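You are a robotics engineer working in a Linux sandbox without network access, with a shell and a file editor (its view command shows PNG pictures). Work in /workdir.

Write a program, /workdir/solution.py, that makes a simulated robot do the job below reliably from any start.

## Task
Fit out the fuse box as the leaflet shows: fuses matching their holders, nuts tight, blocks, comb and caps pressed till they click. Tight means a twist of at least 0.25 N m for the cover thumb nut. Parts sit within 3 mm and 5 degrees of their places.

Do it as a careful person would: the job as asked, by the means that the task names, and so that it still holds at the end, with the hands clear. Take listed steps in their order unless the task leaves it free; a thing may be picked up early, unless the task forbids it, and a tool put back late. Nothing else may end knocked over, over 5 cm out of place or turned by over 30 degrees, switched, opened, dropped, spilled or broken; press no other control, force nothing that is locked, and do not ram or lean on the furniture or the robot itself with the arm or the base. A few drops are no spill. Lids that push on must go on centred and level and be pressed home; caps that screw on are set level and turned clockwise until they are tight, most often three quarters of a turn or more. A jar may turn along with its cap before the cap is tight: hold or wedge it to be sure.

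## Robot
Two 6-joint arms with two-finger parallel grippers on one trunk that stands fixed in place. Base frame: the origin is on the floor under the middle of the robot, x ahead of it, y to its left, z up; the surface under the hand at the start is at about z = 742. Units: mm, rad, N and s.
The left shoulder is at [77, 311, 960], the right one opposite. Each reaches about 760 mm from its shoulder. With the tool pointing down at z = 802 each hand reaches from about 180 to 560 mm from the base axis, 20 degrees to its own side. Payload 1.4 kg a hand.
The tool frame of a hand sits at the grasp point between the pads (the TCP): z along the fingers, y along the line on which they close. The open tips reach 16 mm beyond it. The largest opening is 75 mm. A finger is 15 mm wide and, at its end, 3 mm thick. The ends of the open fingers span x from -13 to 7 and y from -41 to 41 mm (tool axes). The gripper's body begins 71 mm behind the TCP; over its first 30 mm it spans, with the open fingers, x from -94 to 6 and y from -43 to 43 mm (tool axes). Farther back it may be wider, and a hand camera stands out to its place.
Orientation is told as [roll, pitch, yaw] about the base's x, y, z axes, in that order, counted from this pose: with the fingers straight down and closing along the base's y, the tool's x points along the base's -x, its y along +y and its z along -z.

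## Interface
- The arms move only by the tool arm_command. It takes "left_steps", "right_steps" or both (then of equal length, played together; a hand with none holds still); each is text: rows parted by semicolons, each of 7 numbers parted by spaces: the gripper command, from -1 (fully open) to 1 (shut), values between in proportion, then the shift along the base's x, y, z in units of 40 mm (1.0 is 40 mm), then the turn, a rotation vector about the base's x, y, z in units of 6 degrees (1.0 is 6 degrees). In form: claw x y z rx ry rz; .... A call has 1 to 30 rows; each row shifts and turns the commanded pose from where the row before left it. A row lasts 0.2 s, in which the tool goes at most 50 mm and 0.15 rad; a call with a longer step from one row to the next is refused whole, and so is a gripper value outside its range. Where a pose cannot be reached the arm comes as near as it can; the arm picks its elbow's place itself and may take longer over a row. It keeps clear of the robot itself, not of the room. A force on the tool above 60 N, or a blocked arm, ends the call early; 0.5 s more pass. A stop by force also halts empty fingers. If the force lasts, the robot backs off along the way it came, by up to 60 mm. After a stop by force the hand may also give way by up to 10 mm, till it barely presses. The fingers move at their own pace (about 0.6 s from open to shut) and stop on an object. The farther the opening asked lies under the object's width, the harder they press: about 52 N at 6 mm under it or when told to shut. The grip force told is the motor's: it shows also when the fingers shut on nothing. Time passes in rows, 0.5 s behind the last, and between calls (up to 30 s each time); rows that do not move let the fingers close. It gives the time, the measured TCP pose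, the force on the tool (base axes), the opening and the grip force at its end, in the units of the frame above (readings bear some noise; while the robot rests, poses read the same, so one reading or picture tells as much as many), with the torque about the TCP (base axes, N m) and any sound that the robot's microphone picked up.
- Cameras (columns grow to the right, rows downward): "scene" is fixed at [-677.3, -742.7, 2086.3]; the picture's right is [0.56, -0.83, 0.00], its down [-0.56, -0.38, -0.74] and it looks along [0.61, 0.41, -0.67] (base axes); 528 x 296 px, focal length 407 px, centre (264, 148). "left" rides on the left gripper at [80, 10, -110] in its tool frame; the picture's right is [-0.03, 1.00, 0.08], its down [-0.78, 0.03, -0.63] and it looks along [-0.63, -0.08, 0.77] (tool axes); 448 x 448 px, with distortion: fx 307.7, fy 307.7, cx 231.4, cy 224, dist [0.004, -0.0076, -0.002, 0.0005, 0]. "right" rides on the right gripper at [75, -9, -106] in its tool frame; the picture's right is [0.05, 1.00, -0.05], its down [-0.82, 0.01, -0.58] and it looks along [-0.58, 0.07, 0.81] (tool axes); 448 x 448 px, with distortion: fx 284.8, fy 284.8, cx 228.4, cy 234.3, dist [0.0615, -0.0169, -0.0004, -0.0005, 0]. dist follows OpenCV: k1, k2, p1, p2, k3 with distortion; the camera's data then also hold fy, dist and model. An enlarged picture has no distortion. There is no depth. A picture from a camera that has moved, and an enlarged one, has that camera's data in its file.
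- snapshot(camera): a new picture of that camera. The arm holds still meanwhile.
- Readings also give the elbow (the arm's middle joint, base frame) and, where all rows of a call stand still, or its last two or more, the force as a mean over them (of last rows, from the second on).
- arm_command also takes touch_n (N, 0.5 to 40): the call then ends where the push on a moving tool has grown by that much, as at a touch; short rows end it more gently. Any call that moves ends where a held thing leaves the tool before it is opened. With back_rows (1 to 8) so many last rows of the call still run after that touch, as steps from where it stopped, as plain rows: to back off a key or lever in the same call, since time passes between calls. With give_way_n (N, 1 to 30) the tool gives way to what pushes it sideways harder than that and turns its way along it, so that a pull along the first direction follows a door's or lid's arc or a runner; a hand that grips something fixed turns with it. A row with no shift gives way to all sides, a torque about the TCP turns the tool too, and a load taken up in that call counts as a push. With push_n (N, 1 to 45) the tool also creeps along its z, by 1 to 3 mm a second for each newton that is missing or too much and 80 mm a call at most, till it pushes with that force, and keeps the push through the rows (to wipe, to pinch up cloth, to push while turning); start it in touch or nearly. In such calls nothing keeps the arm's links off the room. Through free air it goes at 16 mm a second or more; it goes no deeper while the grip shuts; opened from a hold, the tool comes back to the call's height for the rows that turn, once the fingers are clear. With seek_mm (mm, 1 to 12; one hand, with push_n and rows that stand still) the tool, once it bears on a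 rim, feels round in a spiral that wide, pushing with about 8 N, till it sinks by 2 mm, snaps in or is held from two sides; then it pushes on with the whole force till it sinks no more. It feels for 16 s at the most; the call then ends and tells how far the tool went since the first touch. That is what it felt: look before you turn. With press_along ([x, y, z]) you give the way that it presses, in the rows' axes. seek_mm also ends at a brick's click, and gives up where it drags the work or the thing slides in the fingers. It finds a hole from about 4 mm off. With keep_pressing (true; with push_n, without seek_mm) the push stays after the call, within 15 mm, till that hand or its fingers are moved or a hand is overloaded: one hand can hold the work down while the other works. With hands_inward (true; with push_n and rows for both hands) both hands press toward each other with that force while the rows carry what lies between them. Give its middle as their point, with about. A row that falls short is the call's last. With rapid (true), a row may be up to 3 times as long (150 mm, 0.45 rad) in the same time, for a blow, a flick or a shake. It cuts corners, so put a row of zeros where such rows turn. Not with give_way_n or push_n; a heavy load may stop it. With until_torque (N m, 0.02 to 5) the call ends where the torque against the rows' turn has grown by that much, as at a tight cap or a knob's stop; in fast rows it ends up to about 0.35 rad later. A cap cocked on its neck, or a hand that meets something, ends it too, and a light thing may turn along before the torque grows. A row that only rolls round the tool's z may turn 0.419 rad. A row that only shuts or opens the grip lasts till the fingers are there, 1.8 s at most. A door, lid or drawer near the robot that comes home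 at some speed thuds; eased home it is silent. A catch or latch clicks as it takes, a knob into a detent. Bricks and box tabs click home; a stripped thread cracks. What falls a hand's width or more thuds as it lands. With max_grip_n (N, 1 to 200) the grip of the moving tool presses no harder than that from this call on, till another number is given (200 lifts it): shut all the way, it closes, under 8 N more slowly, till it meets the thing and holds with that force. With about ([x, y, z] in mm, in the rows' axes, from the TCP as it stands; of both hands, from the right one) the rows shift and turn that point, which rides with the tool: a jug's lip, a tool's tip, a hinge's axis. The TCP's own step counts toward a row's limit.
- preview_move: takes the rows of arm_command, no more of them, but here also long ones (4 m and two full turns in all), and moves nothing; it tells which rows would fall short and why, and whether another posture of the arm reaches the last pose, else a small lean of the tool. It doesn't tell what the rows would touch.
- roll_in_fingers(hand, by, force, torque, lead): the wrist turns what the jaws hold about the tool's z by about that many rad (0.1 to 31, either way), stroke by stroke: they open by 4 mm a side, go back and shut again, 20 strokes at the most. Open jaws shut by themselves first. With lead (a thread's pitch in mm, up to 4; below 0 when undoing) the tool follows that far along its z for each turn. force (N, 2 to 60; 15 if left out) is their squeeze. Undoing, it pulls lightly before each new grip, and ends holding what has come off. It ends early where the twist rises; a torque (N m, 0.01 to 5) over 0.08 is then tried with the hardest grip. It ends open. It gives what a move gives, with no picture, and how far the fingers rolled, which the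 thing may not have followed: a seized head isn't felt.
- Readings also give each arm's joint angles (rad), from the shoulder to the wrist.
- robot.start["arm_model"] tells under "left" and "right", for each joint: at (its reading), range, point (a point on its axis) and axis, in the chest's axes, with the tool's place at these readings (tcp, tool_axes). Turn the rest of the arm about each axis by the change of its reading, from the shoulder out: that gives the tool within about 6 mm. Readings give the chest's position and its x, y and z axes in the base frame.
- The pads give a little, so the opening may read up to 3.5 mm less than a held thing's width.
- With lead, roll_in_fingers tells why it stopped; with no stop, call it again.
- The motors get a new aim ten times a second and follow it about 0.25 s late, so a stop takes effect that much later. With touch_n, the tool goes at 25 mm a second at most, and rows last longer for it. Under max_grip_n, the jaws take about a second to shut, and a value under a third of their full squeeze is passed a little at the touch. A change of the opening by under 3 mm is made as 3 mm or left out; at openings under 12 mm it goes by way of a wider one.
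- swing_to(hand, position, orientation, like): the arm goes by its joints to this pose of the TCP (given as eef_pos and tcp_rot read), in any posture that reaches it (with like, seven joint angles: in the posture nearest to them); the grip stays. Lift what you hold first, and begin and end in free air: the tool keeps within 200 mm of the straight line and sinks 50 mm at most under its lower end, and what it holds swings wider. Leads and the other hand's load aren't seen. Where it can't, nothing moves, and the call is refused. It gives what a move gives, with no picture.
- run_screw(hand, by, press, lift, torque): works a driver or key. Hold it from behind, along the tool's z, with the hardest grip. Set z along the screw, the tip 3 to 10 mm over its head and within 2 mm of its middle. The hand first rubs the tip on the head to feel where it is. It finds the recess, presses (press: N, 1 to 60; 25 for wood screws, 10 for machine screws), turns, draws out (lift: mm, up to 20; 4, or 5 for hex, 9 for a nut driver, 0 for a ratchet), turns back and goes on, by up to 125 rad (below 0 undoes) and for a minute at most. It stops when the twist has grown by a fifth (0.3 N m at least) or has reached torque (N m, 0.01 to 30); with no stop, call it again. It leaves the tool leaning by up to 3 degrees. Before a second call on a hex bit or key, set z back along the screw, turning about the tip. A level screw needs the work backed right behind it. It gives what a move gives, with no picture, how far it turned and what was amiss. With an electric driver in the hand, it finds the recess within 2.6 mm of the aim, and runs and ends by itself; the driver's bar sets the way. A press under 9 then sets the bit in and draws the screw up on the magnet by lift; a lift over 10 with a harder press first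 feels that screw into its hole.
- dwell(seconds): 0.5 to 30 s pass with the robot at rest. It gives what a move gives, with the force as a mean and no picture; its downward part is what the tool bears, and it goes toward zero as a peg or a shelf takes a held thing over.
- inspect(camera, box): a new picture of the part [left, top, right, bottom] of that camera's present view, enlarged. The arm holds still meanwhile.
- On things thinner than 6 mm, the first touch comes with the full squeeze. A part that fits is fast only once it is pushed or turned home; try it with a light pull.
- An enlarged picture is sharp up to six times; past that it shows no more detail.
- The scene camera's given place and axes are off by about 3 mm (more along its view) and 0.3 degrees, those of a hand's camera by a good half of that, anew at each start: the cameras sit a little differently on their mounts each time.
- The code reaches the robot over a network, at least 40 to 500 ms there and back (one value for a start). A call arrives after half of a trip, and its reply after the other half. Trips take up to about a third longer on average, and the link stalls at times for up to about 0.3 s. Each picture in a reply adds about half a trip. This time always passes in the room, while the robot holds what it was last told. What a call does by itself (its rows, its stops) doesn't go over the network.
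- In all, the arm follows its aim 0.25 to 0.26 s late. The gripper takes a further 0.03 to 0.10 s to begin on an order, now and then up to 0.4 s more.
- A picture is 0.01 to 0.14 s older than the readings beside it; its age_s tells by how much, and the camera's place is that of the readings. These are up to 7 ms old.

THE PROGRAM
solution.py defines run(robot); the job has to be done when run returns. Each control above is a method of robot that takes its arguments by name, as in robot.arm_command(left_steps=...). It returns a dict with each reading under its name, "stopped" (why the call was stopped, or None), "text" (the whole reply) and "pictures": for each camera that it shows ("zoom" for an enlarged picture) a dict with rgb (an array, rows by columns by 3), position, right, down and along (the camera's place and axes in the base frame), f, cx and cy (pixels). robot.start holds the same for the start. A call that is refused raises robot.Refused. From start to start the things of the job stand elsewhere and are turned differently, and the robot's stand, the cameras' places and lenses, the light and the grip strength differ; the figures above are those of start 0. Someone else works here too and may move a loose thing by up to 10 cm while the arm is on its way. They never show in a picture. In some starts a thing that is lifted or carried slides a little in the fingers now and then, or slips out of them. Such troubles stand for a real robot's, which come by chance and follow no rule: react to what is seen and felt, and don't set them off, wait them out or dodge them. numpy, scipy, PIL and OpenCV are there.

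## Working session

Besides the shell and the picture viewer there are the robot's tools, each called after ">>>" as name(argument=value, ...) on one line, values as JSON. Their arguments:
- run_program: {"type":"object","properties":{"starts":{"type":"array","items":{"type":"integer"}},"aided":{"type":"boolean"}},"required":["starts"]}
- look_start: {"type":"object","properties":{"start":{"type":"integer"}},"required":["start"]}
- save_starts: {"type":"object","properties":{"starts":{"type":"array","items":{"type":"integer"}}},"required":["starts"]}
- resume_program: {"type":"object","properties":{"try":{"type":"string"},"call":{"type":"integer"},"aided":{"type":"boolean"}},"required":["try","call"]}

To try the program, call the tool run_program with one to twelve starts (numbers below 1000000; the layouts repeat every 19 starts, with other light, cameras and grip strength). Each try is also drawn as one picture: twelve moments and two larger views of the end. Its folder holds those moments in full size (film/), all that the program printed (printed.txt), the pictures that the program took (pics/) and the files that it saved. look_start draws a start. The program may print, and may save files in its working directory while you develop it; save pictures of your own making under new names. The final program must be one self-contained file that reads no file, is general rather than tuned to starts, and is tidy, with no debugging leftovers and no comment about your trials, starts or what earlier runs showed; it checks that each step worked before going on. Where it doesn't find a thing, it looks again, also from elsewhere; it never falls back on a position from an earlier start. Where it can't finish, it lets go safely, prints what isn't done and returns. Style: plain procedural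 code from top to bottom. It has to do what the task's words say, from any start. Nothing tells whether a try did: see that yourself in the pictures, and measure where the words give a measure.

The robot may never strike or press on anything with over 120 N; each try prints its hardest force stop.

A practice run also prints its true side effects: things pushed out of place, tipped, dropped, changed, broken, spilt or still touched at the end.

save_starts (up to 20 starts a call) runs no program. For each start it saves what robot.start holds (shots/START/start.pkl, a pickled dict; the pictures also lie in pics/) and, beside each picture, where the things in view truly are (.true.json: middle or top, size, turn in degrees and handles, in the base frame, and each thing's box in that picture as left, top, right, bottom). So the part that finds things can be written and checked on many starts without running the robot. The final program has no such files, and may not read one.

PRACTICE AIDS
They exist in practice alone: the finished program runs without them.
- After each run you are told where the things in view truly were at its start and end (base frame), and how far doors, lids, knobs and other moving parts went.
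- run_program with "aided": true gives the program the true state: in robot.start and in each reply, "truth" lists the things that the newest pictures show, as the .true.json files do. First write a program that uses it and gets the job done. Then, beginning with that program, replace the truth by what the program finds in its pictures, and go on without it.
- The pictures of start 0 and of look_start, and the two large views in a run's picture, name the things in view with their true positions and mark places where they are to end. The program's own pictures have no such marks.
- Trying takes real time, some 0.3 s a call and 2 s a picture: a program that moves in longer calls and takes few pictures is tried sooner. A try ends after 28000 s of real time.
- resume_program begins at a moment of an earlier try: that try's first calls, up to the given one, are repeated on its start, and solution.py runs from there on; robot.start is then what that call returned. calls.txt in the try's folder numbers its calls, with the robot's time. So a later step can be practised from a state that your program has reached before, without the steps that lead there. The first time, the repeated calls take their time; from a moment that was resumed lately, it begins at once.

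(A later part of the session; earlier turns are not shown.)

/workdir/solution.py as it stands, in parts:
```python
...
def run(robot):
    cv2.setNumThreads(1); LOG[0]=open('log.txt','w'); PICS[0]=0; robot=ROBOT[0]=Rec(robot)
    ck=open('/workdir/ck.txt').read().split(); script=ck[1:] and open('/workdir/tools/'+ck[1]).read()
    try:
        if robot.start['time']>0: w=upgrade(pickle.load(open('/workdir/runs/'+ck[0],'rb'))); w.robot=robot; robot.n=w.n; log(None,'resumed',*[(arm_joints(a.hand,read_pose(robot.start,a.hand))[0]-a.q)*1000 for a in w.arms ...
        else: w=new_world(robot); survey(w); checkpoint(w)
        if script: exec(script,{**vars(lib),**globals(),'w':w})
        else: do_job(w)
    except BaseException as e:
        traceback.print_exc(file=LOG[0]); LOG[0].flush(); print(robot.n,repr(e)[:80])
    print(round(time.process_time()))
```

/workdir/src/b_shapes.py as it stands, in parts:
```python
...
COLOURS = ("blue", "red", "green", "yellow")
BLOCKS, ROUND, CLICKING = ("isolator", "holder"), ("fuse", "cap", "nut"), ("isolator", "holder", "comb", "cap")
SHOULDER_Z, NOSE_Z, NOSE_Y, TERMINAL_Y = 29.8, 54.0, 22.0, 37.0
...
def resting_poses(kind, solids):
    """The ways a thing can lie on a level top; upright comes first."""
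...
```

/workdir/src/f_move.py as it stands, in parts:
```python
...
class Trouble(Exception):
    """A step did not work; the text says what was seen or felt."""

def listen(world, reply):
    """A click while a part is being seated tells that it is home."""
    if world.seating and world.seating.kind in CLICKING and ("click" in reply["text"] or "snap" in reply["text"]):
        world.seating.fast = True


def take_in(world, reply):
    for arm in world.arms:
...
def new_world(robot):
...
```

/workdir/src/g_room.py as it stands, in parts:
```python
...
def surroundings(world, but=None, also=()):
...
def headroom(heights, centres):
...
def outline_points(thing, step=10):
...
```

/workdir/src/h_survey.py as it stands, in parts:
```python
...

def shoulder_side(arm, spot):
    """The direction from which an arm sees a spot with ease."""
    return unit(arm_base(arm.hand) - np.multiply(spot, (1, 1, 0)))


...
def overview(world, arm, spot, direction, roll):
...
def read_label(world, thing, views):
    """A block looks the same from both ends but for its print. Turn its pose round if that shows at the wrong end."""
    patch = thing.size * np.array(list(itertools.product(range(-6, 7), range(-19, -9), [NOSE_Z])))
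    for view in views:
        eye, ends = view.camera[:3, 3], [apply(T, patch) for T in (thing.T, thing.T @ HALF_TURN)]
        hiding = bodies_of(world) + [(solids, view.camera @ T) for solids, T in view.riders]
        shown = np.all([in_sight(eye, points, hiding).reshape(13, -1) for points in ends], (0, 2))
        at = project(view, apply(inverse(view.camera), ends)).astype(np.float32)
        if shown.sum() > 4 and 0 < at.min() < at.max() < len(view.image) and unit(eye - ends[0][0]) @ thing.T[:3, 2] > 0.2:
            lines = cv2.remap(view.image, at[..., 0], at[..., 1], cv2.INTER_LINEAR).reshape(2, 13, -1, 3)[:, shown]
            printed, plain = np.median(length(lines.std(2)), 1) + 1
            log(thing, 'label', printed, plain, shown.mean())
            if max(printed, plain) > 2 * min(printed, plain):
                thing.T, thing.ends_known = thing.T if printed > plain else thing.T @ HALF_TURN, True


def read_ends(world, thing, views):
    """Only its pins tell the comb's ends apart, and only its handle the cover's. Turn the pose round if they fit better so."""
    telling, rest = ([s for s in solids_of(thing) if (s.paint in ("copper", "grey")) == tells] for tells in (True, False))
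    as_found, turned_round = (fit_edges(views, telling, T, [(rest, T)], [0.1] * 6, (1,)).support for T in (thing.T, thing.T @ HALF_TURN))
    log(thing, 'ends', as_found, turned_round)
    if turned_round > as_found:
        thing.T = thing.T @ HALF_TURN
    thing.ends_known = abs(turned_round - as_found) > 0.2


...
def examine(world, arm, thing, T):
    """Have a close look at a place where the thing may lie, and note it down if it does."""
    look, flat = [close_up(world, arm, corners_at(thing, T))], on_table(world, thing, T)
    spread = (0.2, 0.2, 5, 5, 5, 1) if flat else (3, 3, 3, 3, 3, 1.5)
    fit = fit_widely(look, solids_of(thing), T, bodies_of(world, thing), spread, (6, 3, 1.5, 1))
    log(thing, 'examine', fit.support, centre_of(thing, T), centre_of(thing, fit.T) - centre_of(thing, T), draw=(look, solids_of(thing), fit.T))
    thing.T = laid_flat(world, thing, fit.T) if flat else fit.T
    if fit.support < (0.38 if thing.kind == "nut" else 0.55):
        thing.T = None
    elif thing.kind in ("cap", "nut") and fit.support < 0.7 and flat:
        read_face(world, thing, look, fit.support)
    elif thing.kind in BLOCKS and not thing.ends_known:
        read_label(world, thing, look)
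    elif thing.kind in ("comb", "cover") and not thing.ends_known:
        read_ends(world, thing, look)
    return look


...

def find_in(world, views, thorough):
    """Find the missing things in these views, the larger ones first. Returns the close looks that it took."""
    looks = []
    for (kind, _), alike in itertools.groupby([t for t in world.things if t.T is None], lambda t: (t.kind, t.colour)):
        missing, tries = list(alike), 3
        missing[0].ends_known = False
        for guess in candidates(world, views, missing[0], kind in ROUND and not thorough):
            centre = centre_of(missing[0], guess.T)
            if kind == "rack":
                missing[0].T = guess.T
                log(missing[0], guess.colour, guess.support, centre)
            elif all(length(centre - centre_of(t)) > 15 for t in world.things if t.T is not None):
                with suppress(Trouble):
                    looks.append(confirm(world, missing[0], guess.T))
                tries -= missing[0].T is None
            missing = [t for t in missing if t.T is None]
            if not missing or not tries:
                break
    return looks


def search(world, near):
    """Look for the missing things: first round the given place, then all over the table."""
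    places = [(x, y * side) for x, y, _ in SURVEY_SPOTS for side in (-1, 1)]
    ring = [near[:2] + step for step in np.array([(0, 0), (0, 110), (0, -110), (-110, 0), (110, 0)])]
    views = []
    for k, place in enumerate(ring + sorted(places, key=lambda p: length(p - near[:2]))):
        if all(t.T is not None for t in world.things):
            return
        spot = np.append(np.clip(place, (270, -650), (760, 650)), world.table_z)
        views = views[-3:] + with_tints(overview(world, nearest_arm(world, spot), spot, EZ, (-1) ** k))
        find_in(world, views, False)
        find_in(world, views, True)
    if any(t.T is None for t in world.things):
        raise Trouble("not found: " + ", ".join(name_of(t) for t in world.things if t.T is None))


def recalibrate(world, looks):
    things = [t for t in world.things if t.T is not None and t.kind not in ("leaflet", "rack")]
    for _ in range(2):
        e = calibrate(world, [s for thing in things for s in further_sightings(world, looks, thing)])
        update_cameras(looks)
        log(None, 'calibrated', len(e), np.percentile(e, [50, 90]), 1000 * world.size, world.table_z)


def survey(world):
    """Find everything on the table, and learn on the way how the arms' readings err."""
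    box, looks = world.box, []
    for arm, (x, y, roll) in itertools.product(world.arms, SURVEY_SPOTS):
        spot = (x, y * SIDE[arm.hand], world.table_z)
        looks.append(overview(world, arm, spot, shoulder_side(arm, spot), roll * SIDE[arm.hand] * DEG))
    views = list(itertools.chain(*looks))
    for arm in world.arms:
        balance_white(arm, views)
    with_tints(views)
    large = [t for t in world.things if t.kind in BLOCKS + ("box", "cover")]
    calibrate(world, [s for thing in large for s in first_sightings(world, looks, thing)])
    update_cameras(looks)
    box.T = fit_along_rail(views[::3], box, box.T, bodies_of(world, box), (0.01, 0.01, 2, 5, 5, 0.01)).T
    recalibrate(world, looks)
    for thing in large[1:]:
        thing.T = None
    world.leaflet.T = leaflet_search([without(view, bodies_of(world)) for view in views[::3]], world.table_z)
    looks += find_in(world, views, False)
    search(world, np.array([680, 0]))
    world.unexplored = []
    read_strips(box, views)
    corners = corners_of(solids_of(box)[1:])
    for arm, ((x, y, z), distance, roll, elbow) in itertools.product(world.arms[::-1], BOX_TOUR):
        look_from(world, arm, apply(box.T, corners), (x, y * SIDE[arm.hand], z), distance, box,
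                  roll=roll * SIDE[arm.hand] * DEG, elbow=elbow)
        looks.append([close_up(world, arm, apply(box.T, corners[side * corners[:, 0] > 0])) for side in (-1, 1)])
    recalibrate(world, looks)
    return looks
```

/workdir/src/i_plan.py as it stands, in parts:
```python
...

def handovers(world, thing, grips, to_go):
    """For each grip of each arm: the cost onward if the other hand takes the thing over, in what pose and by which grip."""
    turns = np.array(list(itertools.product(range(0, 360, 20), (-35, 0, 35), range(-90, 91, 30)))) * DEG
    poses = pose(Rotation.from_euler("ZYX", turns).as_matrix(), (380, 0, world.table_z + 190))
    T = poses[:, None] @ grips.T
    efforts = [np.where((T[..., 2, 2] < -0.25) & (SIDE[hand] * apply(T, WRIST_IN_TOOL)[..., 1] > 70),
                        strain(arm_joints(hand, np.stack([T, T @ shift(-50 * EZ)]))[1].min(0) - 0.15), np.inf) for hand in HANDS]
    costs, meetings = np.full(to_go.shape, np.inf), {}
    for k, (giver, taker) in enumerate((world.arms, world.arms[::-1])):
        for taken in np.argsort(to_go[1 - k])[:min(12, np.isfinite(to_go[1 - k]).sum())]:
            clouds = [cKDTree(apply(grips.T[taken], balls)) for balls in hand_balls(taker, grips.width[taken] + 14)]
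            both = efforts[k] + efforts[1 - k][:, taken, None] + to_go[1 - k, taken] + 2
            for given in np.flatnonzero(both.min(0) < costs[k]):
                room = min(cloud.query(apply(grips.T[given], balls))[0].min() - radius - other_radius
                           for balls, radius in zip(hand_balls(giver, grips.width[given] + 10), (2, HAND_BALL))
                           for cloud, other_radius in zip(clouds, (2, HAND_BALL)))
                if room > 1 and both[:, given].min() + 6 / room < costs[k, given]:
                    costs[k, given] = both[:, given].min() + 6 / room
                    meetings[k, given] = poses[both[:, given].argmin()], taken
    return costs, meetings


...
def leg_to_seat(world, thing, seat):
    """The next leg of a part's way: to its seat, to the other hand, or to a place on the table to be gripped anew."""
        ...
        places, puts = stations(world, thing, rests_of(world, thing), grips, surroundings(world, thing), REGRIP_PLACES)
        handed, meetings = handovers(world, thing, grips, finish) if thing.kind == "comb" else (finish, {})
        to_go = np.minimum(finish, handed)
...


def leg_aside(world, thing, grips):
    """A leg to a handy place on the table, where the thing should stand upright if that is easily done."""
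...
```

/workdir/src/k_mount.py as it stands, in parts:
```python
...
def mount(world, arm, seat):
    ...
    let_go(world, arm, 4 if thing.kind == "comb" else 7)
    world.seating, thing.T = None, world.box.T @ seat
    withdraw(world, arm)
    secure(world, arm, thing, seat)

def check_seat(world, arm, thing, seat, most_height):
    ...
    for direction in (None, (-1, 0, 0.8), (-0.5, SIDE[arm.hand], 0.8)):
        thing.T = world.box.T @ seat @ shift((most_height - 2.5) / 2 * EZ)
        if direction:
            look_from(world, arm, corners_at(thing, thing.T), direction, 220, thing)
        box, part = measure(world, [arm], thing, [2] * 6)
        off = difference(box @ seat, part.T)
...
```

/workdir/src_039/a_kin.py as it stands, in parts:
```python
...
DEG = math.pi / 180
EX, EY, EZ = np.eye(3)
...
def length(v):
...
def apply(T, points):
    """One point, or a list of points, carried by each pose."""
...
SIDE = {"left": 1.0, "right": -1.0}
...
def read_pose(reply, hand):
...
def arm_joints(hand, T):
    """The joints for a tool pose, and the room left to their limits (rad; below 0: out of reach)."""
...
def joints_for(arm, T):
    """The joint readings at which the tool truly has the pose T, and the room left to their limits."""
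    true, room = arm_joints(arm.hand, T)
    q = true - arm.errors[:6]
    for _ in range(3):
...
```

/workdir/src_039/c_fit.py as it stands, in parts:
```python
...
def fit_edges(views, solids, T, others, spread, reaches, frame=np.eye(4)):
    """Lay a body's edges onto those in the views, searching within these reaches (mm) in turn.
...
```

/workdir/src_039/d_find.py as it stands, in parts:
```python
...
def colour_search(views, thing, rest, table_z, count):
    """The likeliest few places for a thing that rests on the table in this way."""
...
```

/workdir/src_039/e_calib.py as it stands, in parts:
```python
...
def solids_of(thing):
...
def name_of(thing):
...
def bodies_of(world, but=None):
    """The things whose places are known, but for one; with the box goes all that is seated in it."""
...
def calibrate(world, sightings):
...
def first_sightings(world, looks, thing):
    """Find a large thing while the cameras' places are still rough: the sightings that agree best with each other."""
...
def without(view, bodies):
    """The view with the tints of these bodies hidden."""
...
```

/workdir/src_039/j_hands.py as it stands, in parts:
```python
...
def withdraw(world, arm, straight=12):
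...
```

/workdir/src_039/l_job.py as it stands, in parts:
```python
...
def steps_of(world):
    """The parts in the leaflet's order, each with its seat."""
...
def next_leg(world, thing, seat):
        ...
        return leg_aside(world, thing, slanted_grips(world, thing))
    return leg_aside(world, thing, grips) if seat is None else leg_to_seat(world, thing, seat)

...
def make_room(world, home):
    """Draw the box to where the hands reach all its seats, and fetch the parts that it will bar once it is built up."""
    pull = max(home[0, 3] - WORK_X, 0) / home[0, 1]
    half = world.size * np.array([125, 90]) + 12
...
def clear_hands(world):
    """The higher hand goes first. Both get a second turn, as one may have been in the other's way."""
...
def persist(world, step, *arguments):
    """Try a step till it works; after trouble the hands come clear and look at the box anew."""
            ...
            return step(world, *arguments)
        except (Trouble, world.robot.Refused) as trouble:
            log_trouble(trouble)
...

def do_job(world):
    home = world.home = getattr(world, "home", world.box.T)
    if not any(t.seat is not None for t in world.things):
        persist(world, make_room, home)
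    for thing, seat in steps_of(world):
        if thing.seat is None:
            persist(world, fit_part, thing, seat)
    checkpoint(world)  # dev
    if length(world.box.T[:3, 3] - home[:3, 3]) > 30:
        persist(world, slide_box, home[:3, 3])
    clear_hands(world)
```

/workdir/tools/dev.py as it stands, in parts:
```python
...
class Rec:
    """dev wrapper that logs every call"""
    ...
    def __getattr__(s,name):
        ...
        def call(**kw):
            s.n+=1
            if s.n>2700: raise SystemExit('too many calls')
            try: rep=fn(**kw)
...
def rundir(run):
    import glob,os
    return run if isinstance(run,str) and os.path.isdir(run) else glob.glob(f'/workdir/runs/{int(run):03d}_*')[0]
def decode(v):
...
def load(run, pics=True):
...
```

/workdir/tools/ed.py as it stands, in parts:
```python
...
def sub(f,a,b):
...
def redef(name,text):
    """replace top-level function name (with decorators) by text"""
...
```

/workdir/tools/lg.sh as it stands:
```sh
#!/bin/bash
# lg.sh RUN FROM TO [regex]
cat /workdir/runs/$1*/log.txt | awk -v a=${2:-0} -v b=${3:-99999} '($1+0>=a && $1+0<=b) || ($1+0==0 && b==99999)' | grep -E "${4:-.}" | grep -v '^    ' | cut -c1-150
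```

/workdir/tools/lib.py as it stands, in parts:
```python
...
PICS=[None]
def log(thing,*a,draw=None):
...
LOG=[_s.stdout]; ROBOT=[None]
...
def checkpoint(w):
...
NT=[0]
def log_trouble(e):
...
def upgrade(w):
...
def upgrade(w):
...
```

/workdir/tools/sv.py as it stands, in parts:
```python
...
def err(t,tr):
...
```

```bash
cd /workdir; sed -n 1,125p src/d_find.py; sed -n 31,36p src/e_calib.py
```

```text
# ---------------------------------------------------------------------------
# Finding things by their colours
# ---------------------------------------------------------------------------
TINTS = ("table", "white", "grey", "black", "blue", "red", "green", "yellow", "orange", "wood", "hidden")
HIDDEN = TINTS.index("hidden")
SHOWS_AS = {
    "white": {"white": 1, "grey": 0.5}, "grey": {"grey": 1, "black": 0.7, "table": 0.4, "blue": 0},
    "black": {"black": 1, "grey": 0.5, "table": -0.3}, "steel": {"white": 1, "grey": 1, "black": 0.5, "table": 0},
    "blue": {"blue": 1}, "red": {"red": 1, "orange": 0.5}, "green": {"green": 1}, "yellow": {"yellow": 1, "wood": 0},
    "orange": {"orange": 1, "red": 0.7}, "board": {"wood": 1, "orange": 0.5, "yellow": 0.5, "table": 0},
    "gloss": {"black": 1, "grey": 1, "white": 0.3, "table": -0.2},
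    "pine": {"wood": 1, "yellow": 0.3, "white": 0.2}, "paper": {**dict.fromkeys(TINTS, 0), "white": 1, "table": -1},
}


def outline_mask(view, bodies, margin=0):
    """The pixels that these bodies (posed in the camera's frame) cover."""
    mask = np.zeros(view.image.shape[:2], np.uint8)
    for solids, T in bodies:
        for s in solids:
            corners = apply(T, s.corners)
            if corners[:, 2].max() > 1:
                cv2.fillConvexPoly(mask, cv2.convexHull(project(view, corners).clip(-3e4, 3e4).astype(np.int32)), 1)
    return cv2.dilate(mask, np.ones((2 * margin + 1,) * 2, np.uint8)) > 0


def tint_map(view):
    """The tint of each pixel, with a hidden border."""
    hue, saturation, value = cv2.split(cv2.cvtColor(view.image * view.arm.gains, cv2.COLOR_RGB2HSV))
    hidden = outline_mask(view, view.riders)
    table = np.percentile(np.append(value[~hidden & ((saturation > 0.12) | (value < 130))], 100), 30)
    small = cv2.resize(np.where(hidden, table, np.minimum(value, 1.5 * table)).astype(np.uint8), None, fx=0.25, fy=0.25)
    around = cv2.resize(cv2.medianBlur(small, 2 * int(view.f / 50) + 1), value.shape[::-1])
    hue = (hue + 30) % 360 - 30
    vivid = saturation * value / (value + 12)
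    tests = {
        "hidden": hidden,
        "blue": (hue > 205) & (hue < 255) & (vivid > 0.36), "green": (hue > 85) & (hue < 170) & (vivid > 0.25),
        "red": (hue < 10) & (vivid > 0.45), "orange": (hue < 28) & (vivid > 0.62),
        "yellow": (hue > 36) & (hue < 70) & (vivid > 0.52),
        "wood": (hue > 8) & (hue < 65) & (vivid > 0.13) & (value > 1.5 * table),
        "black": value < 0.68 * around, "white": (vivid < 0.22) & (value > 1.55 * table),
        "grey": (vivid < 0.4 * min(np.median(vivid[~hidden]), 0.25)) | ((hue > 170) & (hue < 280)),
    }
    tints = np.select(list(tests.values()), [TINTS.index(name) for name in tests]).astype(np.uint8)
    tints[[0, -1]] = tints[:, [0, -1]] = HIDDEN
    return tints


@functools.lru_cache(None)
def colour_probes(kind, colour, size, rest):
    """For nine ways of looking at a resting thing: points on it and round it, and what each tint scores there."""
    solids = shape(kind, colour, size)
    T = resting_poses(kind, solids)[rest]
    names = [name for name in SHOWS_AS if any(s.paint == name for s in solids)]
    own = [max(SHOWS_AS[name], key=SHOWS_AS[name].get) for name in names if name != "black" or len(names) == 1]
    rules = [(SHOWS_AS[name], -1) for name in names] + [({tint: -1 for tint in own}, 1)]
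    table = np.array([[rule.get(tint, other) for tint in TINTS[:HIDDEN]] + [0] for rule, other in rules], np.float32)
    cameras = np.array([rot(EZ, k * math.pi / 4) @ rot(EX, math.pi + 0.6 * (k > 0)) for k in range(9)])
    random, points, rows = np.random.default_rng(0), [], []
    for R in cameras:
        camera = pose(R, -450 * R[:, 2])
        seen = apply(inverse(camera) @ T, corners_of(solids))
        flat = seen[:, :2] / seen[:, 2:]
        step = math.sqrt(np.ptp(flat, axis=0).prod()) / 36
        grid = np.meshgrid(*(np.arange(a - 8 * step, b + 8 * step, step) for a, b in zip(flat.min(0), flat.max(0))), [1.0])
        rays = np.concatenate(grid, -1)
        depth, _, paint, _ = cast(rays.reshape(-1, 3), [(solids, inverse(camera) @ T)])
        depth = depth.reshape(rays.shape[:2])
        away, nearest = ndimage.distance_transform_edt(np.isinf(depth), return_indices=True)
        groups = [(paint == PAINT[name]).all(1) for name in names] + [((away > 3) & (away < 8)).ravel()]
        chance = sum(group / math.sqrt(group.sum() + 5) for group in groups)
        picked = random.choice(len(chance), 130, replace=False, p=chance / chance.sum())
        points.append(apply(inverse(T) @ camera, (rays * depth[tuple(nearest)][..., None]).reshape(-1, 3)[picked]))
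        rows.append(np.argmax(groups, 0)[picked])
    return Record(T=T, points=np.array(points, np.float32), rows=np.array(rows), table=table,
                  towards=-cameras[:, :, 2] @ T[:3, :3])


def tints_at(view, points):
    """The tints at points that are given in the camera's frame."""
    at = (project(view, points) + 0.5).clip(0, len(view.tints) - 1).astype(int)
    return view.tints[at[..., 1], at[..., 0]]


def clearness(view, points):
    """How much a view's word counts for at these points: more when it is near, enlarged and steep."""
    towards = view.camera[:3, 3] - points
    return view.f * towards[..., 2] / length(towards) ** 2


def colour_scores(view, probes, poses):
    """How well the view's tints agree with a thing at each of these poses (up to 1), and the share that shows."""
    T = inverse(view.camera) @ poses
    way = (inverse(T)[:, :3, 3] @ probes.towards.T).argmax(1)
    tints = tints_at(view, apply(T.astype(np.float32), probes.points[way]))
    return probes.table[probes.rows[way], tints].mean(1), (tints != HIDDEN).mean(1)


def tint_plan(views, tints, height, step):
    """A plan of the table at this height: the share of views that see these tints in each cell; and the cells' places."""
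    grid = np.array([[step, 0, 170], [0, step, -780], [0, 0, height], [0, 0, 1]])
    ballots = np.stack([np.isin(TINTS, tints), np.array(TINTS) != "hidden"], 1).astype(np.uint8)
    votes = np.zeros((1560 // step, 780 // step, 2))
    for view in views:
        lens = np.array([[view.f, 0, view.centre[0]], [0, view.f, view.centre[1]], [0, 0, 1]])
        votes += ballots[cv2.warpPerspective(view.tints, lens @ inverse(view.camera)[:3] @ grid, votes.shape[1::-1],
                                             flags=cv2.WARP_INVERSE_MAP | cv2.INTER_NEAREST, borderValue=HIDDEN)]
    return votes[..., 0] / np.maximum(votes[..., 1], 1), grid


def leaflet_search(views, table_z):
    """The leaflet leans back from a line on the table, with white behind that line and none before or beside it."""
    shares, grid = tint_plan(views, ("white", "grey"), table_z, 5)
    probes = np.array([(x, y, np.sign(x)) for x in (-30, -8, 8, 30) for y in range(-180, 181, 20)]
                      + [(x, y, -1) for x in (5, 10, 15) for y in (-260, -235, 235, 260)])
    places = np.array(list(itertools.product(range(620, 920, 8), range(-400, 401, 16), [table_z], range(-45, 46, 3))))
    poses = pose(rot(EZ, places[:, 3] * DEG), places[:, :3])
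    cells = ((apply(poses, probes)[..., :2] - grid[:2, 2]) / 5 + 0.5).astype(int).clip(0, np.array(shares.shape[::-1]) - 1)
    scores = shares[cells[..., 1], cells[..., 0]] @ probes[:, 2]
    return poses[scores.argmax()]


def on_table(world, thing, T):
    return corners_at(thing, T)[:, 2].min() < world.table_z + 8


def true_camera(arm, errors, q):
    return nudged(true_tool(arm.hand, errors, q) @ arm.mount, errors[..., -6:])
```

```bash
cd /workdir; sed -n 126,163p src/d_find.py; for r in 039_start207:1043; do tools/lg.sh ${r%:*} $((${r#*:}-12)) $((${r#*:}+25)) 'cove|TROU|heard' | cut -c1-110; done; grep -hE "heard" runs/03[59]_*/log.txt | sed 's/.*heard/heard/' | cut -c1-60 | sort | uniq -c
```

```text
def colour_search(views, thing, rest, table_z, count):
    """The likeliest few places for a thing that rests on the table in this way."""
    probes = colour_probes(thing.kind, thing.colour, thing.size, rest)
    tints, anchor, step, turns = {
        "box": (("grey", "black"), (0, 0, RAIL_Z), 12, 24), "cover": (("white",), (82, 0, COVER_Z), 18, 24),
        "rack": (("wood",), (0, 0, 20), 15, 24),
        "isolator": (("white",), (0, 0, 18), 9, 24), "holder": ((thing.colour,), (0, 0, 42), 7, 24),
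        "comb": (("orange", "red"), (0, 0, 17), 5, 48), "fuse": ((thing.colour,), (0, 0, 19), 3, 24 if rest else 1),
    }.get(thing.kind, (("black", "grey"), (0, 0, 9), 4, 12 if rest else 1))
    anchor = apply(probes.T, np.array(anchor) * thing.size)
    shares, grid = tint_plan(views, tints, table_z + anchor[2], step)
    blobs, found = ndimage.label(shares > 0.3, np.ones((3, 3)))[0], []
    moves = np.array(list(itertools.product((0, -step, step), (0, -step, step), (0,), (0, -6 / turns, 6 / turns)[:turns])))

    def rated(places, witnesses):
        poses = pose(rot(EZ, places[:, 3]), places[:, :3]) @ shift(-anchor) @ probes.T
        score, share = np.mean([colour_scores(view, probes, poses) for view in witnesses], 0)
        return score / (0.7 * share + 0.3), poses

    for rows, columns in ndimage.value_indices(blobs, ignore_value=0).values():
        spots = np.stack([columns, rows, np.ones(len(rows))], 1) @ grid[:3].T
        worth = [(clearness(view, spots) * (tints_at(view, apply(inverse(view.camera), spots)) != HIDDEN)).mean()
                 for view in views if len(spots) > 2]
        witnesses = [views[k] for k in np.argsort(worth)[::-1][:6] if worth[k] > 0.15]
        if not witnesses:
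            continue
        places = np.array([(*spot, 2 * math.pi * k / turns) for spot in spots for k in range(turns)])
        scores = rated(places, witnesses[:3])[0]
        for _ in range(3):
            best = places[scores.argmax()]
            if scores.max() < 0.1:
                break
            scores[(length(places[:, :2] - best[:2]) < 4 * step) & (np.cos(places[:, 3] - best[3]) > 0.8)] = -1
            for fineness in (0.5, 0.5, 0.25, 0.12):
                fine, poses = rated(best + fineness * moves, witnesses)
                best = best + fineness * moves[fine.argmax()]
            found.append(Record(colour=fine.max(), T=poses[fine.argmax()], rest=rest, views=witnesses))
    return sorted((f for f in found if f.colour > 0.25), key=lambda f: -f.colour)[:count]
1039 cove closed 35.8 37.0 [-0.0 -0.3 -0.3 -2.6 0.5 -1.5] 
1041 cove in hand .85 [-0.0 2.7 -0.1 -1.7 0.1 -2.6] #124
1043  TROUBLE stopped in row 5 (right hand): the held thing left the tool; the commanded pose is now the measu
1056 cove examine .71 [659 -408 760] [0.4 2.0 -0.0] #126
1056 cove LEG right 9.6 table 30.0 37.0 [660 -406] 
1059 cove examine .80 [660 -406 760] [-0.6 -1.3 -0.4] #127
1066 cove closed 35.8 37.0 [0.0 0.0 0.0 -1.6 -0.3 -1.7] 
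1068 cove in hand .73 [0.0 0.1 0.0 0.4 0.2 0.4] #128
      1 heard: pop stops so far: 2 
     68 heard: snap 
      1 heard: snap stops so far: 1, the hardest at 60 N 
      3 heard: snap stops so far: 2 
      1 heard: thud stopped in row 8 (left hand): the held thing lef
```

```bash
cd /workdir; cat > /tmp/t4.py <<'EOF'
import sys; sys.path[:0]=['/workdir/tools']
from sv import *
import glob
for d in sorted(glob.glob('runs/039_*')+glob.glob('runs/035_*')):
    cs=sorted(int(f.split('ck')[-1][:-4]) for f in glob.glob(d+'/ck*.pkl'))
    a,b=(pickle.load(open(f'{d}/ck{c}.pkl','rb')) for c in (cs[0],cs[-1]))
    f=lambda w,seated:''.join('.' if t.ends_known else '?' for t in w.things if t.kind in BLOCKS+('comb',) and (t.seat is not None or not seated))
    print(d[-3:],f(a,0),f(b,1),end=' | ')
EOF
python3 /tmp/t4.py; echo; cat runs/039_*/log.txt | grep label | awk '{a=$4>$5?$4/$5:$5/$4; printf "%.1f ", a}' | tr ' ' '\n' | sort -n | tr '\n' ' '; echo; sed -n 92,119p src/e_calib.py; sed -n 1,32p src/a_kin.py
```

```text
194 ...... .... | 195 ?.?...  | 199 ...... ..... | 200 ......  | 201 ...?.. .... | 202 ...... ...... | 191 ...... ...... | 192 ...... ...... | 197 ?..... ...... | 203 ??.... ...... | 204 .?...? ...... | 205 ...... ...... | 206 ...... ...... | 207 ..??.. ...... | 
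1.3 1.7 2.3 4.5 4.9 5.5 5.5 6.9 7.1 8.9 9.1 9.2 9.5 10.9 11.8 12.5 12.6 13.8 14.6 17.2 20.3 21.7 25.8 26.6 27.7 30.1 30.9 33.7 34.5 34.6 34.8 35.0 36.6 37.3 40.5 42.4 42.6 44.1 45.5 47.9 50.0 51.7 53.8 


def fit_along_rail(views, box, T, others, spread):
    """The rail's holes repeat, so a fit of the box may be a hole off: try to both sides."""
    return max((fit_edges(views, solids_of(box), T @ shift(20 * k * box.size * EX), others, spread, (5, 2))
                for k in (0, -1, 1)), key=lambda fit: fit.support)


def first_sightings(world, looks, thing):
    """Find a large thing while the cameras' places are still rough: the sightings that agree best with each other."""
    solids, found = solids_of(thing), []
    for look in looks:
        guesses = [g for rest in range(len(resting_poses(thing.kind, solids)))
                   for g in colour_search(look[:1], thing, rest, world.table_z, 2)]
        for guess in sorted(guesses, key=lambda g: -g.colour)[:2]:
            if guess.colour > 0.4:
                fit = fit_edges(look[:1], solids, guess.T, [], (3, 3, 5, 8, 8, 15), (10, 6, 3, 2))
                if thing.kind == "box":
                    fit = fit_along_rail(look[:1], thing, fit.T, [], (3, 3, 3, 4, 4, 8))
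                found.append(Record(look=look, fit=fit, rest=guess.rest, score=guess.colour * fit.support ** 2))

    def agreeing(lead):
        return [f for f in found if f.rest == lead.rest and f.fit.support > 0.45
                and length(f.fit.T[:3, 3] - lead.fit.T[:3, 3]) < 70
                and min(length(difference(f.fit.T, T)[:3]) for T in (lead.fit.T, lead.fit.T @ HALF_TURN)) < 15 * DEG]

    group = max(map(agreeing, found), key=lambda g: sum(f.score ** 2 for f in g), default=[])
    if group:
import functools
import itertools
import math
from contextlib import suppress
from types import SimpleNamespace as Record

import cv2
import numpy as np
from scipy import ndimage
from scipy.spatial import ConvexHull, cKDTree
from scipy.spatial.transform import Rotation

# ---------------------------------------------------------------------------
# Rigid motions: 4 x 4 matrices in mm and rad, singly or in arrays
# ---------------------------------------------------------------------------
DEG = math.pi / 180
EX, EY, EZ = np.eye(3)
HANDS = ("left", "right")


def length(v):
    return np.linalg.norm(v, axis=-1)


def unit(v):
    return np.asarray(v) / np.maximum(length(v), 1e-12)[..., None]


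def rot(axis, angle=1.0):
    vectors = np.asarray(angle, float)[..., None] * axis
    return Rotation.from_rotvec(vectors.reshape(-1, 3)).as_matrix().reshape(vectors.shape + (3,))
```

```bash
cd /workdir; cat > /tmp/e5.py <<'EOF'
import sys; sys.path.insert(0,'/workdir/tools')
from ed import *
sub('h_','if max(printed, plain) > 2 * min','if max(printed, plain) > 3 * min')
redef('candidates','''
def candidates(world, views, thing, upright, level):
    """Places where the thing may lie, at this level over the table, rated by the tints and edges of the views; best first."""
    solids, found, large = solids_of(thing), [], thing.kind in LARGE
    known = [(solids_of(t), t.T) for t in world.things if t.T is not None and not (level and t.kind in LARGE)]
    views = [without(view, known) for view in views[::3 if large else 1]]
    for rest in range(1 if upright else len(resting_poses(thing.kind, solids))):
        found += colour_search(views, thing, rest, world.table_z + level, 5 + len(views) // 2 if upright else 5)
    if level:
        heights = surroundings(world)[TIGHT]
        found = [guess for guess in found if abs(headroom(heights, apply(guess.T, outline_points(thing)))) < 9]
    for guess in found:
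        reaches = (16, 10, 5, 2.5) if large else (7, 4, 2)
        spread = (5, 5, 8, 10, 10, 3) if level else (0.2, 0.2, 8, 10, 10, 0.3)
        fit = fit_edges(guess.views[:4], solids, guess.T, bodies_of(world), spread, reaches)
        guess.T, guess.support, guess.score = fit.T, fit.support, fit.support * math.sqrt(guess.colour)
    return sorted((f for f in found if f.score > (0.3 if level else 0.15)), key=lambda f: -f.score)
''')
sub('b_','BLOCKS, ROUND, CLICKING = ("isolator", "holder"), ("fuse", "cap", "nut"), ("isolator", "holder", "comb", "cap")',
 'BLOCKS, ROUND, LARGE = ("isolator", "holder"), ("fuse", "cap", "nut"), ("box", "cover", "rack")\nCLICKING = ("isolator", "holder", "comb", "cap")')
sub('h_','def find_in(world, views, thorough):','def find_in(world, views, thorough, level=0):')
sub('h_','kind in ROUND and not thorough):','kind in ROUND and not thorough, level):')
sub('h_','''        find_in(world, views, True)
''','''        for level in LEVELS[:1 if world.unexplored or k < 2 else None]:
            find_in(world, views, True, level * world.size)
''')
sub('h_','''

def shoulder_side''','''# The heights on which a dropped part may land: the table, the board or the rack, the rail or the cover, the fitted cover
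LEVELS = (0, 21, RAIL_Z, RIM_Z + COVER_Z)


def shoulder_side''')
sub('h_','(0.38 if thing.kind == "nut" else 0.55)','(0.38 if thing.kind == "nut" and flat else 0.55)')
sub('h_','ring = [near[:2] + step for step in np.array([(0, 0), (0, 110), (0, -110), (-110, 0), (110, 0)])]','ring = [near[:2] + step for step in np.array([(0, 0), (0, 110), (0, -110), (0, 0), (-110, 0), (110, 0)])]')
sub('h_','''    box, looks = world.box, []
    for arm, (x, y, roll) in itertools.product(world.arms, SURVEY_SPOTS):
        spot = (x, y * SIDE[arm.hand], world.table_z)
        looks.append(overview(world, arm, spot, shoulder_side(arm, spot), roll * SIDE[arm.hand] * DEG))
''','''    box, looks = world.box, []
    for thing in world.things:
        thing.T, world.unexplored = None, UNEXPLORED
    for arm, (x, y, roll) in itertools.product(world.arms, SURVEY_SPOTS):
        spot = (x, y * SIDE[arm.hand], world.table_z)
        looks.append(overview(world, arm, spot, shoulder_side(arm, spot) + steepness * EZ, roll * SIDE[arm.hand] * DEG))
''')
sub('h_','def survey(world):','def survey(world, steepness):')
sub('h_','''    calibrate(world, [s for thing in large for s in first_sightings(world, looks, thing)])
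''','''    sightings = [s for thing in large for s in first_sightings(world, looks, thing)]
    if box.T is None:
        raise Trouble("not found: box")
    calibrate(world, sightings)
''')
sub('h_','''    recalibrate(world, looks)
    return looks
''','''    recalibrate(world, looks)
''')
sub('l_','''    return leg_aside(world, thing, grips) if seat is None else leg_to_seat(world, thing, seat)''',
'''    if seat is None or thing.kind in BLOCKS and not thing.ends_known and thing.T[2, 2] < 0.5:
        return leg_aside(world, thing, grips)
    return leg_to_seat(world, thing, seat)''')
redef('listen','''
def listen(world, reply):
    """A click while a part is being seated tells that it is home, a pop that it has come off again."""
    if world.seating and world.seating.kind in CLICKING:
        clicked = "click" in reply["text"] or "snap" in reply["text"]
        world.seating.fast = (world.seating.fast or clicked) and "pop" not in reply["text"]
''')
sub('k_','''    world.seating, thing.T = None, world.box.T @ seat
    withdraw(world, arm)
''','''    thing.T = world.box.T @ seat
    withdraw(world, arm)
    world.seating = None
''')
sub('l_','except (Trouble, world.robot.Refused) as trouble:','except (Trouble, ValueError, world.robot.Refused) as trouble:')
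redef('do_job','''
def do_job(world):
    home = world.box.T
    home = world.home = getattr(world, "home", home)  # dev
    persist(world, make_room, home)
    for thing, seat in steps_of(world):
        if thing.seat is not None: continue  # dev
        persist(world, fit_part, thing, seat)
    checkpoint(world)  # dev
    if length(world.box.T[:3, 3] - home[:3, 3]) > 30:
        persist(world, slide_box, home[:3, 3])


def run(robot):
    world = new_world(robot)
    try:
        try:
            survey(world, 0)
        except Trouble as trouble:
            log_trouble(trouble)
            print("Looking again:", trouble)
            survey(world, 1)
        checkpoint(world)  # dev
        do_job(world)
        print("The fuse box is fitted out.")
    except (Trouble, ValueError, robot.Refused) as trouble:
        log_trouble(trouble)
        print("Stopped:", trouble)
        print("Not fitted:", ", ".join(name_of(t) for t in world.things if t.kind in STRAIGHT and t.seat is None) or "nothing")
    clear_hands(world)
''')
sub('l_','''    pull = max(home[0, 3]''','''    if any(t.seat is not None for t in world.things): return  # dev
    pull = max(home[0, 3]''')
EOF
python3 /tmp/e5.py
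cat > tools/dev_solution.py <<'EOF'
import sys,os; sys.path[:0]=['/workdir/tools']
from sv import *
from dev import Rec
import lib,traceback
def run(robot):
    cv2.setNumThreads(1); LOG[0]=open('log.txt','w'); PICS[0]=0; robot=ROBOT[0]=Rec(robot); lib.print=lambda *a:None
    ck=open('/workdir/ck.txt').read().split(); script=ck[1:] and open('/workdir/tools/'+ck[1]).read()
    try:
        if robot.start['time']==0: lib.run(robot)
        else:
            w=upgrade(pickle.load(open('/workdir/runs/'+ck[0],'rb'))); w.robot=robot; robot.n=w.n; log(None,'resumed',*[(arm_joints(a.hand,read_pose(robot.start,a.hand))[0]-a.q)*1000 for a in w.arms])
            if script: exec(script,{**vars(lib),**globals(),'w':w})
            else: do_job(w); clear_hands(w)
    except BaseException as e:
        traceback.print_exc(file=LOG[0]); LOG[0].flush(); print(repr(e)[:80])
    print(robot.n,lib.NT[0])
EOF
cat > tools/build.py <<'EOF'
"""concatenate src/*.py without the dev lines -> final.py"""
import ast,glob,re
text=''.join(open(f).read() for f in sorted(glob.glob('/workdir/src/*.py')))
L=text.split('\n'); drop={k for k,l in enumerate(L) if l.endswith('# dev')}
for n in ast.walk(ast.parse(text)):
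    if isinstance(n,ast.Expr) and isinstance(n.value,ast.Call) and getattr(n.value.func,'id','') in ('log','log_reply','log_trouble'): drop|=set(range(n.lineno-1,n.end_lineno))
out='\n'.join(l for k,l in enumerate(L) if k not in drop).rstrip()+'\n'
tree=ast.parse(out); open('/workdir/final.py','w').write(out)
import builtins
g={}; exec(out,g)
stored={n.id for n in ast.walk(tree) if isinstance(n,ast.Name) and isinstance(n.ctx,ast.Store)}|{n.arg for n in ast.walk(tree) if isinstance(n,ast.arg)}|{n.name for n in ast.walk(tree) if isinstance(n,ast.FunctionDef)}
used={n.id for n in ast.walk(tree) if isinstance(n,ast.Name) and isinstance(n.ctx,ast.Load)}
print('lines',out.count('\n'),'undefined',used-stored-set(g)-set(dir(builtins)),'unused',set(g)-used-{'run','__builtins__','__doc__'},'long',sum(len(l)>130 for l in out.split('\n')))
for f in tree.body:
    if isinstance(f,ast.FunctionDef):
        s={n.id for n in ast.walk(f) if isinstance(n,ast.Name) and isinstance(n.ctx,ast.Store)}|{n.arg for n in ast.walk(f) if isinstance(n,ast.arg)}; u={n.id for n in ast.walk(f) if isinstance(n,ast.Name) and isinstance(n.ctx,ast.Load)}
        if s-u-{'_'}: print('unused local',f.name,s-u-{'_'})
        bad=u-s-set(g)-set(dir(builtins))-{n.name for n in ast.walk(f) if isinstance(n,ast.FunctionDef)}
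        if bad: print('undefined in',f.name,bad)
EOF
python3 - <<'EOF'
p='/workdir/src/a_kin.py'; s=open(p).read()
if not s.startswith('"""'):
    open(p,'w').write('''"""Fit out the fuse box: isolator, holders, comb, cover, thumb nuts, fuses and caps.

The hands' cameras look the table over and find each part by its colours and edges; the same pictures tell how
the arms' readings err. Each part is then picked up, gripped anew where it lies the wrong way up, lined up with
its seat while the other hand watches, and lowered till it is felt to go in. A click, the twist of a nut or a
last look tells that it is home.
"""
'''+s)
EOF
python3 tools/build.py; cp tools/dev_solution.py solution.py; sed -i 's/if s.n>2700/if s.n>3000/' tools/dev.py; cat ck.txt
```

```text
lines 2196 undefined {'trouble'} unused {'best_shift', 'read_joints'} long 6
unused local joints_for {'room'}
unused local read_ends {'world'}
unused local recalibrate {'e'}
unused local handovers {'thing'}
undefined in persist {'trouble'}
undefined in run {'trouble'}
-
```

```bash
cd /workdir; cat > /tmp/e6.py <<'EOF'
import sys; sys.path.insert(0,'/workdir/tools')
from ed import *
redef('best_shift',''); redef('read_joints','')
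sub('a_','true, room = arm_joints(arm.hand, T)\n    q = true','true = arm_joints(arm.hand, T)[0]\n    q = true')
sub('h_','def read_ends(world, thing, views)','def read_ends(thing, views)'); sub('h_','read_ends(world, thing, look)','read_ends(thing, look)')
sub('i_','def handovers(world, thing, grips, to_go)','def handovers(world, grips, to_go)'); sub('i_','handovers(world, thing, grips, finish)','handovers(world, grips, finish)')
sub('h_',"e = calibrate(world,","calibrate(world,"); sub('h_',"len(e), np.percentile(e, [50, 90]), ","")
EOF
python3 /tmp/e6.py; sed -n 44,92p src/e_calib.py; python3 tools/build.py; df -h /workdir | tail -1; du -sh runs
```

```text
    covariance = 2 * np.linalg.inv(fit.information) + wobble @ wobble.T
    return Record(view=look[0], thing=thing, T=pose(T[:3, :3], T[:3, 3] / thing.size),
                  weights=np.linalg.cholesky(np.linalg.inv(covariance)).T)


def calibrate(world, sightings):
    things = [t for t in world.things if any(s.thing is t for s in sightings)]
    centres, count = np.array([centre_of(t) for t in things]), len(ERROR_SPREAD)
    centres[:, 2] = world.table_z
    rests = shift(-centres) @ np.array([t.T for t in things])
    spread = np.concatenate([ERROR_SPREAD, ERROR_SPREAD, [20, 0.1], [100, 100, 1] * len(things)])
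    x = np.concatenate([arm.errors for arm in world.arms] + [np.zeros(2 + 3 * len(things))]) / spread

    def unpack(x):
        left, right, rise, growth, moves = np.split(x * spread, 2 * count + np.array([-count, 0, 1, 2]), -1)
        moves = moves.reshape(len(x), -1, 3)
        places = pose(rot(EZ, moves[..., 2]), centres + moves * (1, 1, 0) + rise[..., None] * EZ)
        poses = places @ pose(rests[:, :3, :3], rests[:, :3, 3] * (1 + growth[..., None]))
        return (left, right), world.table_z + rise, world.size * (1 + growth), poses

    def misfits(x):
        errors, _, size, poses = unpack(x)
        parts = []
        for arm, e in zip(world.arms, errors):
            own = [s for s in sightings if s.view.arm is arm]
            seen = np.array([s.T for s in own])
            cameras = true_camera(arm, e[:, None], np.array([s.view.q for s in own]))
            which = [[t is s.thing for t in things].index(True) for s in own]
            off = difference(cameras @ pose(seen[:, :3, :3], seen[:, :3, 3] * size[..., None]), poses[:, which])
            parts.append(times(np.array([s.weights for s in own]), off))
            usual_error = difference(arm_chain(arm.hand, JOINT_USUAL)[0], true_tool(arm.hand, e[:, None], JOINT_USUAL))
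            parts.append(usual_error / np.repeat([1, 4], 3))
        return np.concatenate(parts, 1)

    for tolerance in (100, 50, 20, 10, 5, 3, 2, 2):
        values = misfits(np.vstack([x, x + 1e-4 * np.eye(len(x))]))
        trust = 1 / (1 + (values[0] ** 2).mean(1, keepdims=True) / tolerance ** 2) ** 0.75
        slopes = (1e4 * (values[1:] - values[0]) * trust).reshape(len(x), -1)
        x = x - np.linalg.solve(slopes @ slopes.T + np.eye(len(x)), slopes @ (values[0] * trust).ravel() + x)
    errors, table_z, size, poses = unpack(x[None])
    world.table_z, world.size = table_z.item(), round(size.item(), 4)
    for arm, e in zip(world.arms, errors):
        arm.errors = e[0]
    for thing, T in zip(things, poses[0]):
        thing.T = T
    for thing in world.things:
        thing.size = world.size
    return np.sqrt((values[0] ** 2).mean(1))

lines 2175 undefined {'trouble'} unused set() long 6
undefined in persist {'trouble'}
undefined in run {'trouble'}
/dev/vda        252G  6.2G   76G   8% /
4.4G	runs
```

```bash
cd /workdir; python3 - <<'EOF'
import sys; sys.path.insert(0,'/workdir/tools')
from ed import *
sub('e_',"    return np.sqrt((values[0] ** 2).mean(1))\n","    log(None, 'misfit', len(values[0]), np.percentile(np.sqrt((values[0] ** 2).mean(1)), [50, 90]))\n")
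EOF
python3 tools/build.py | head -1
```

```text
lines 2174 undefined {'trouble'} unused set() long 6
```

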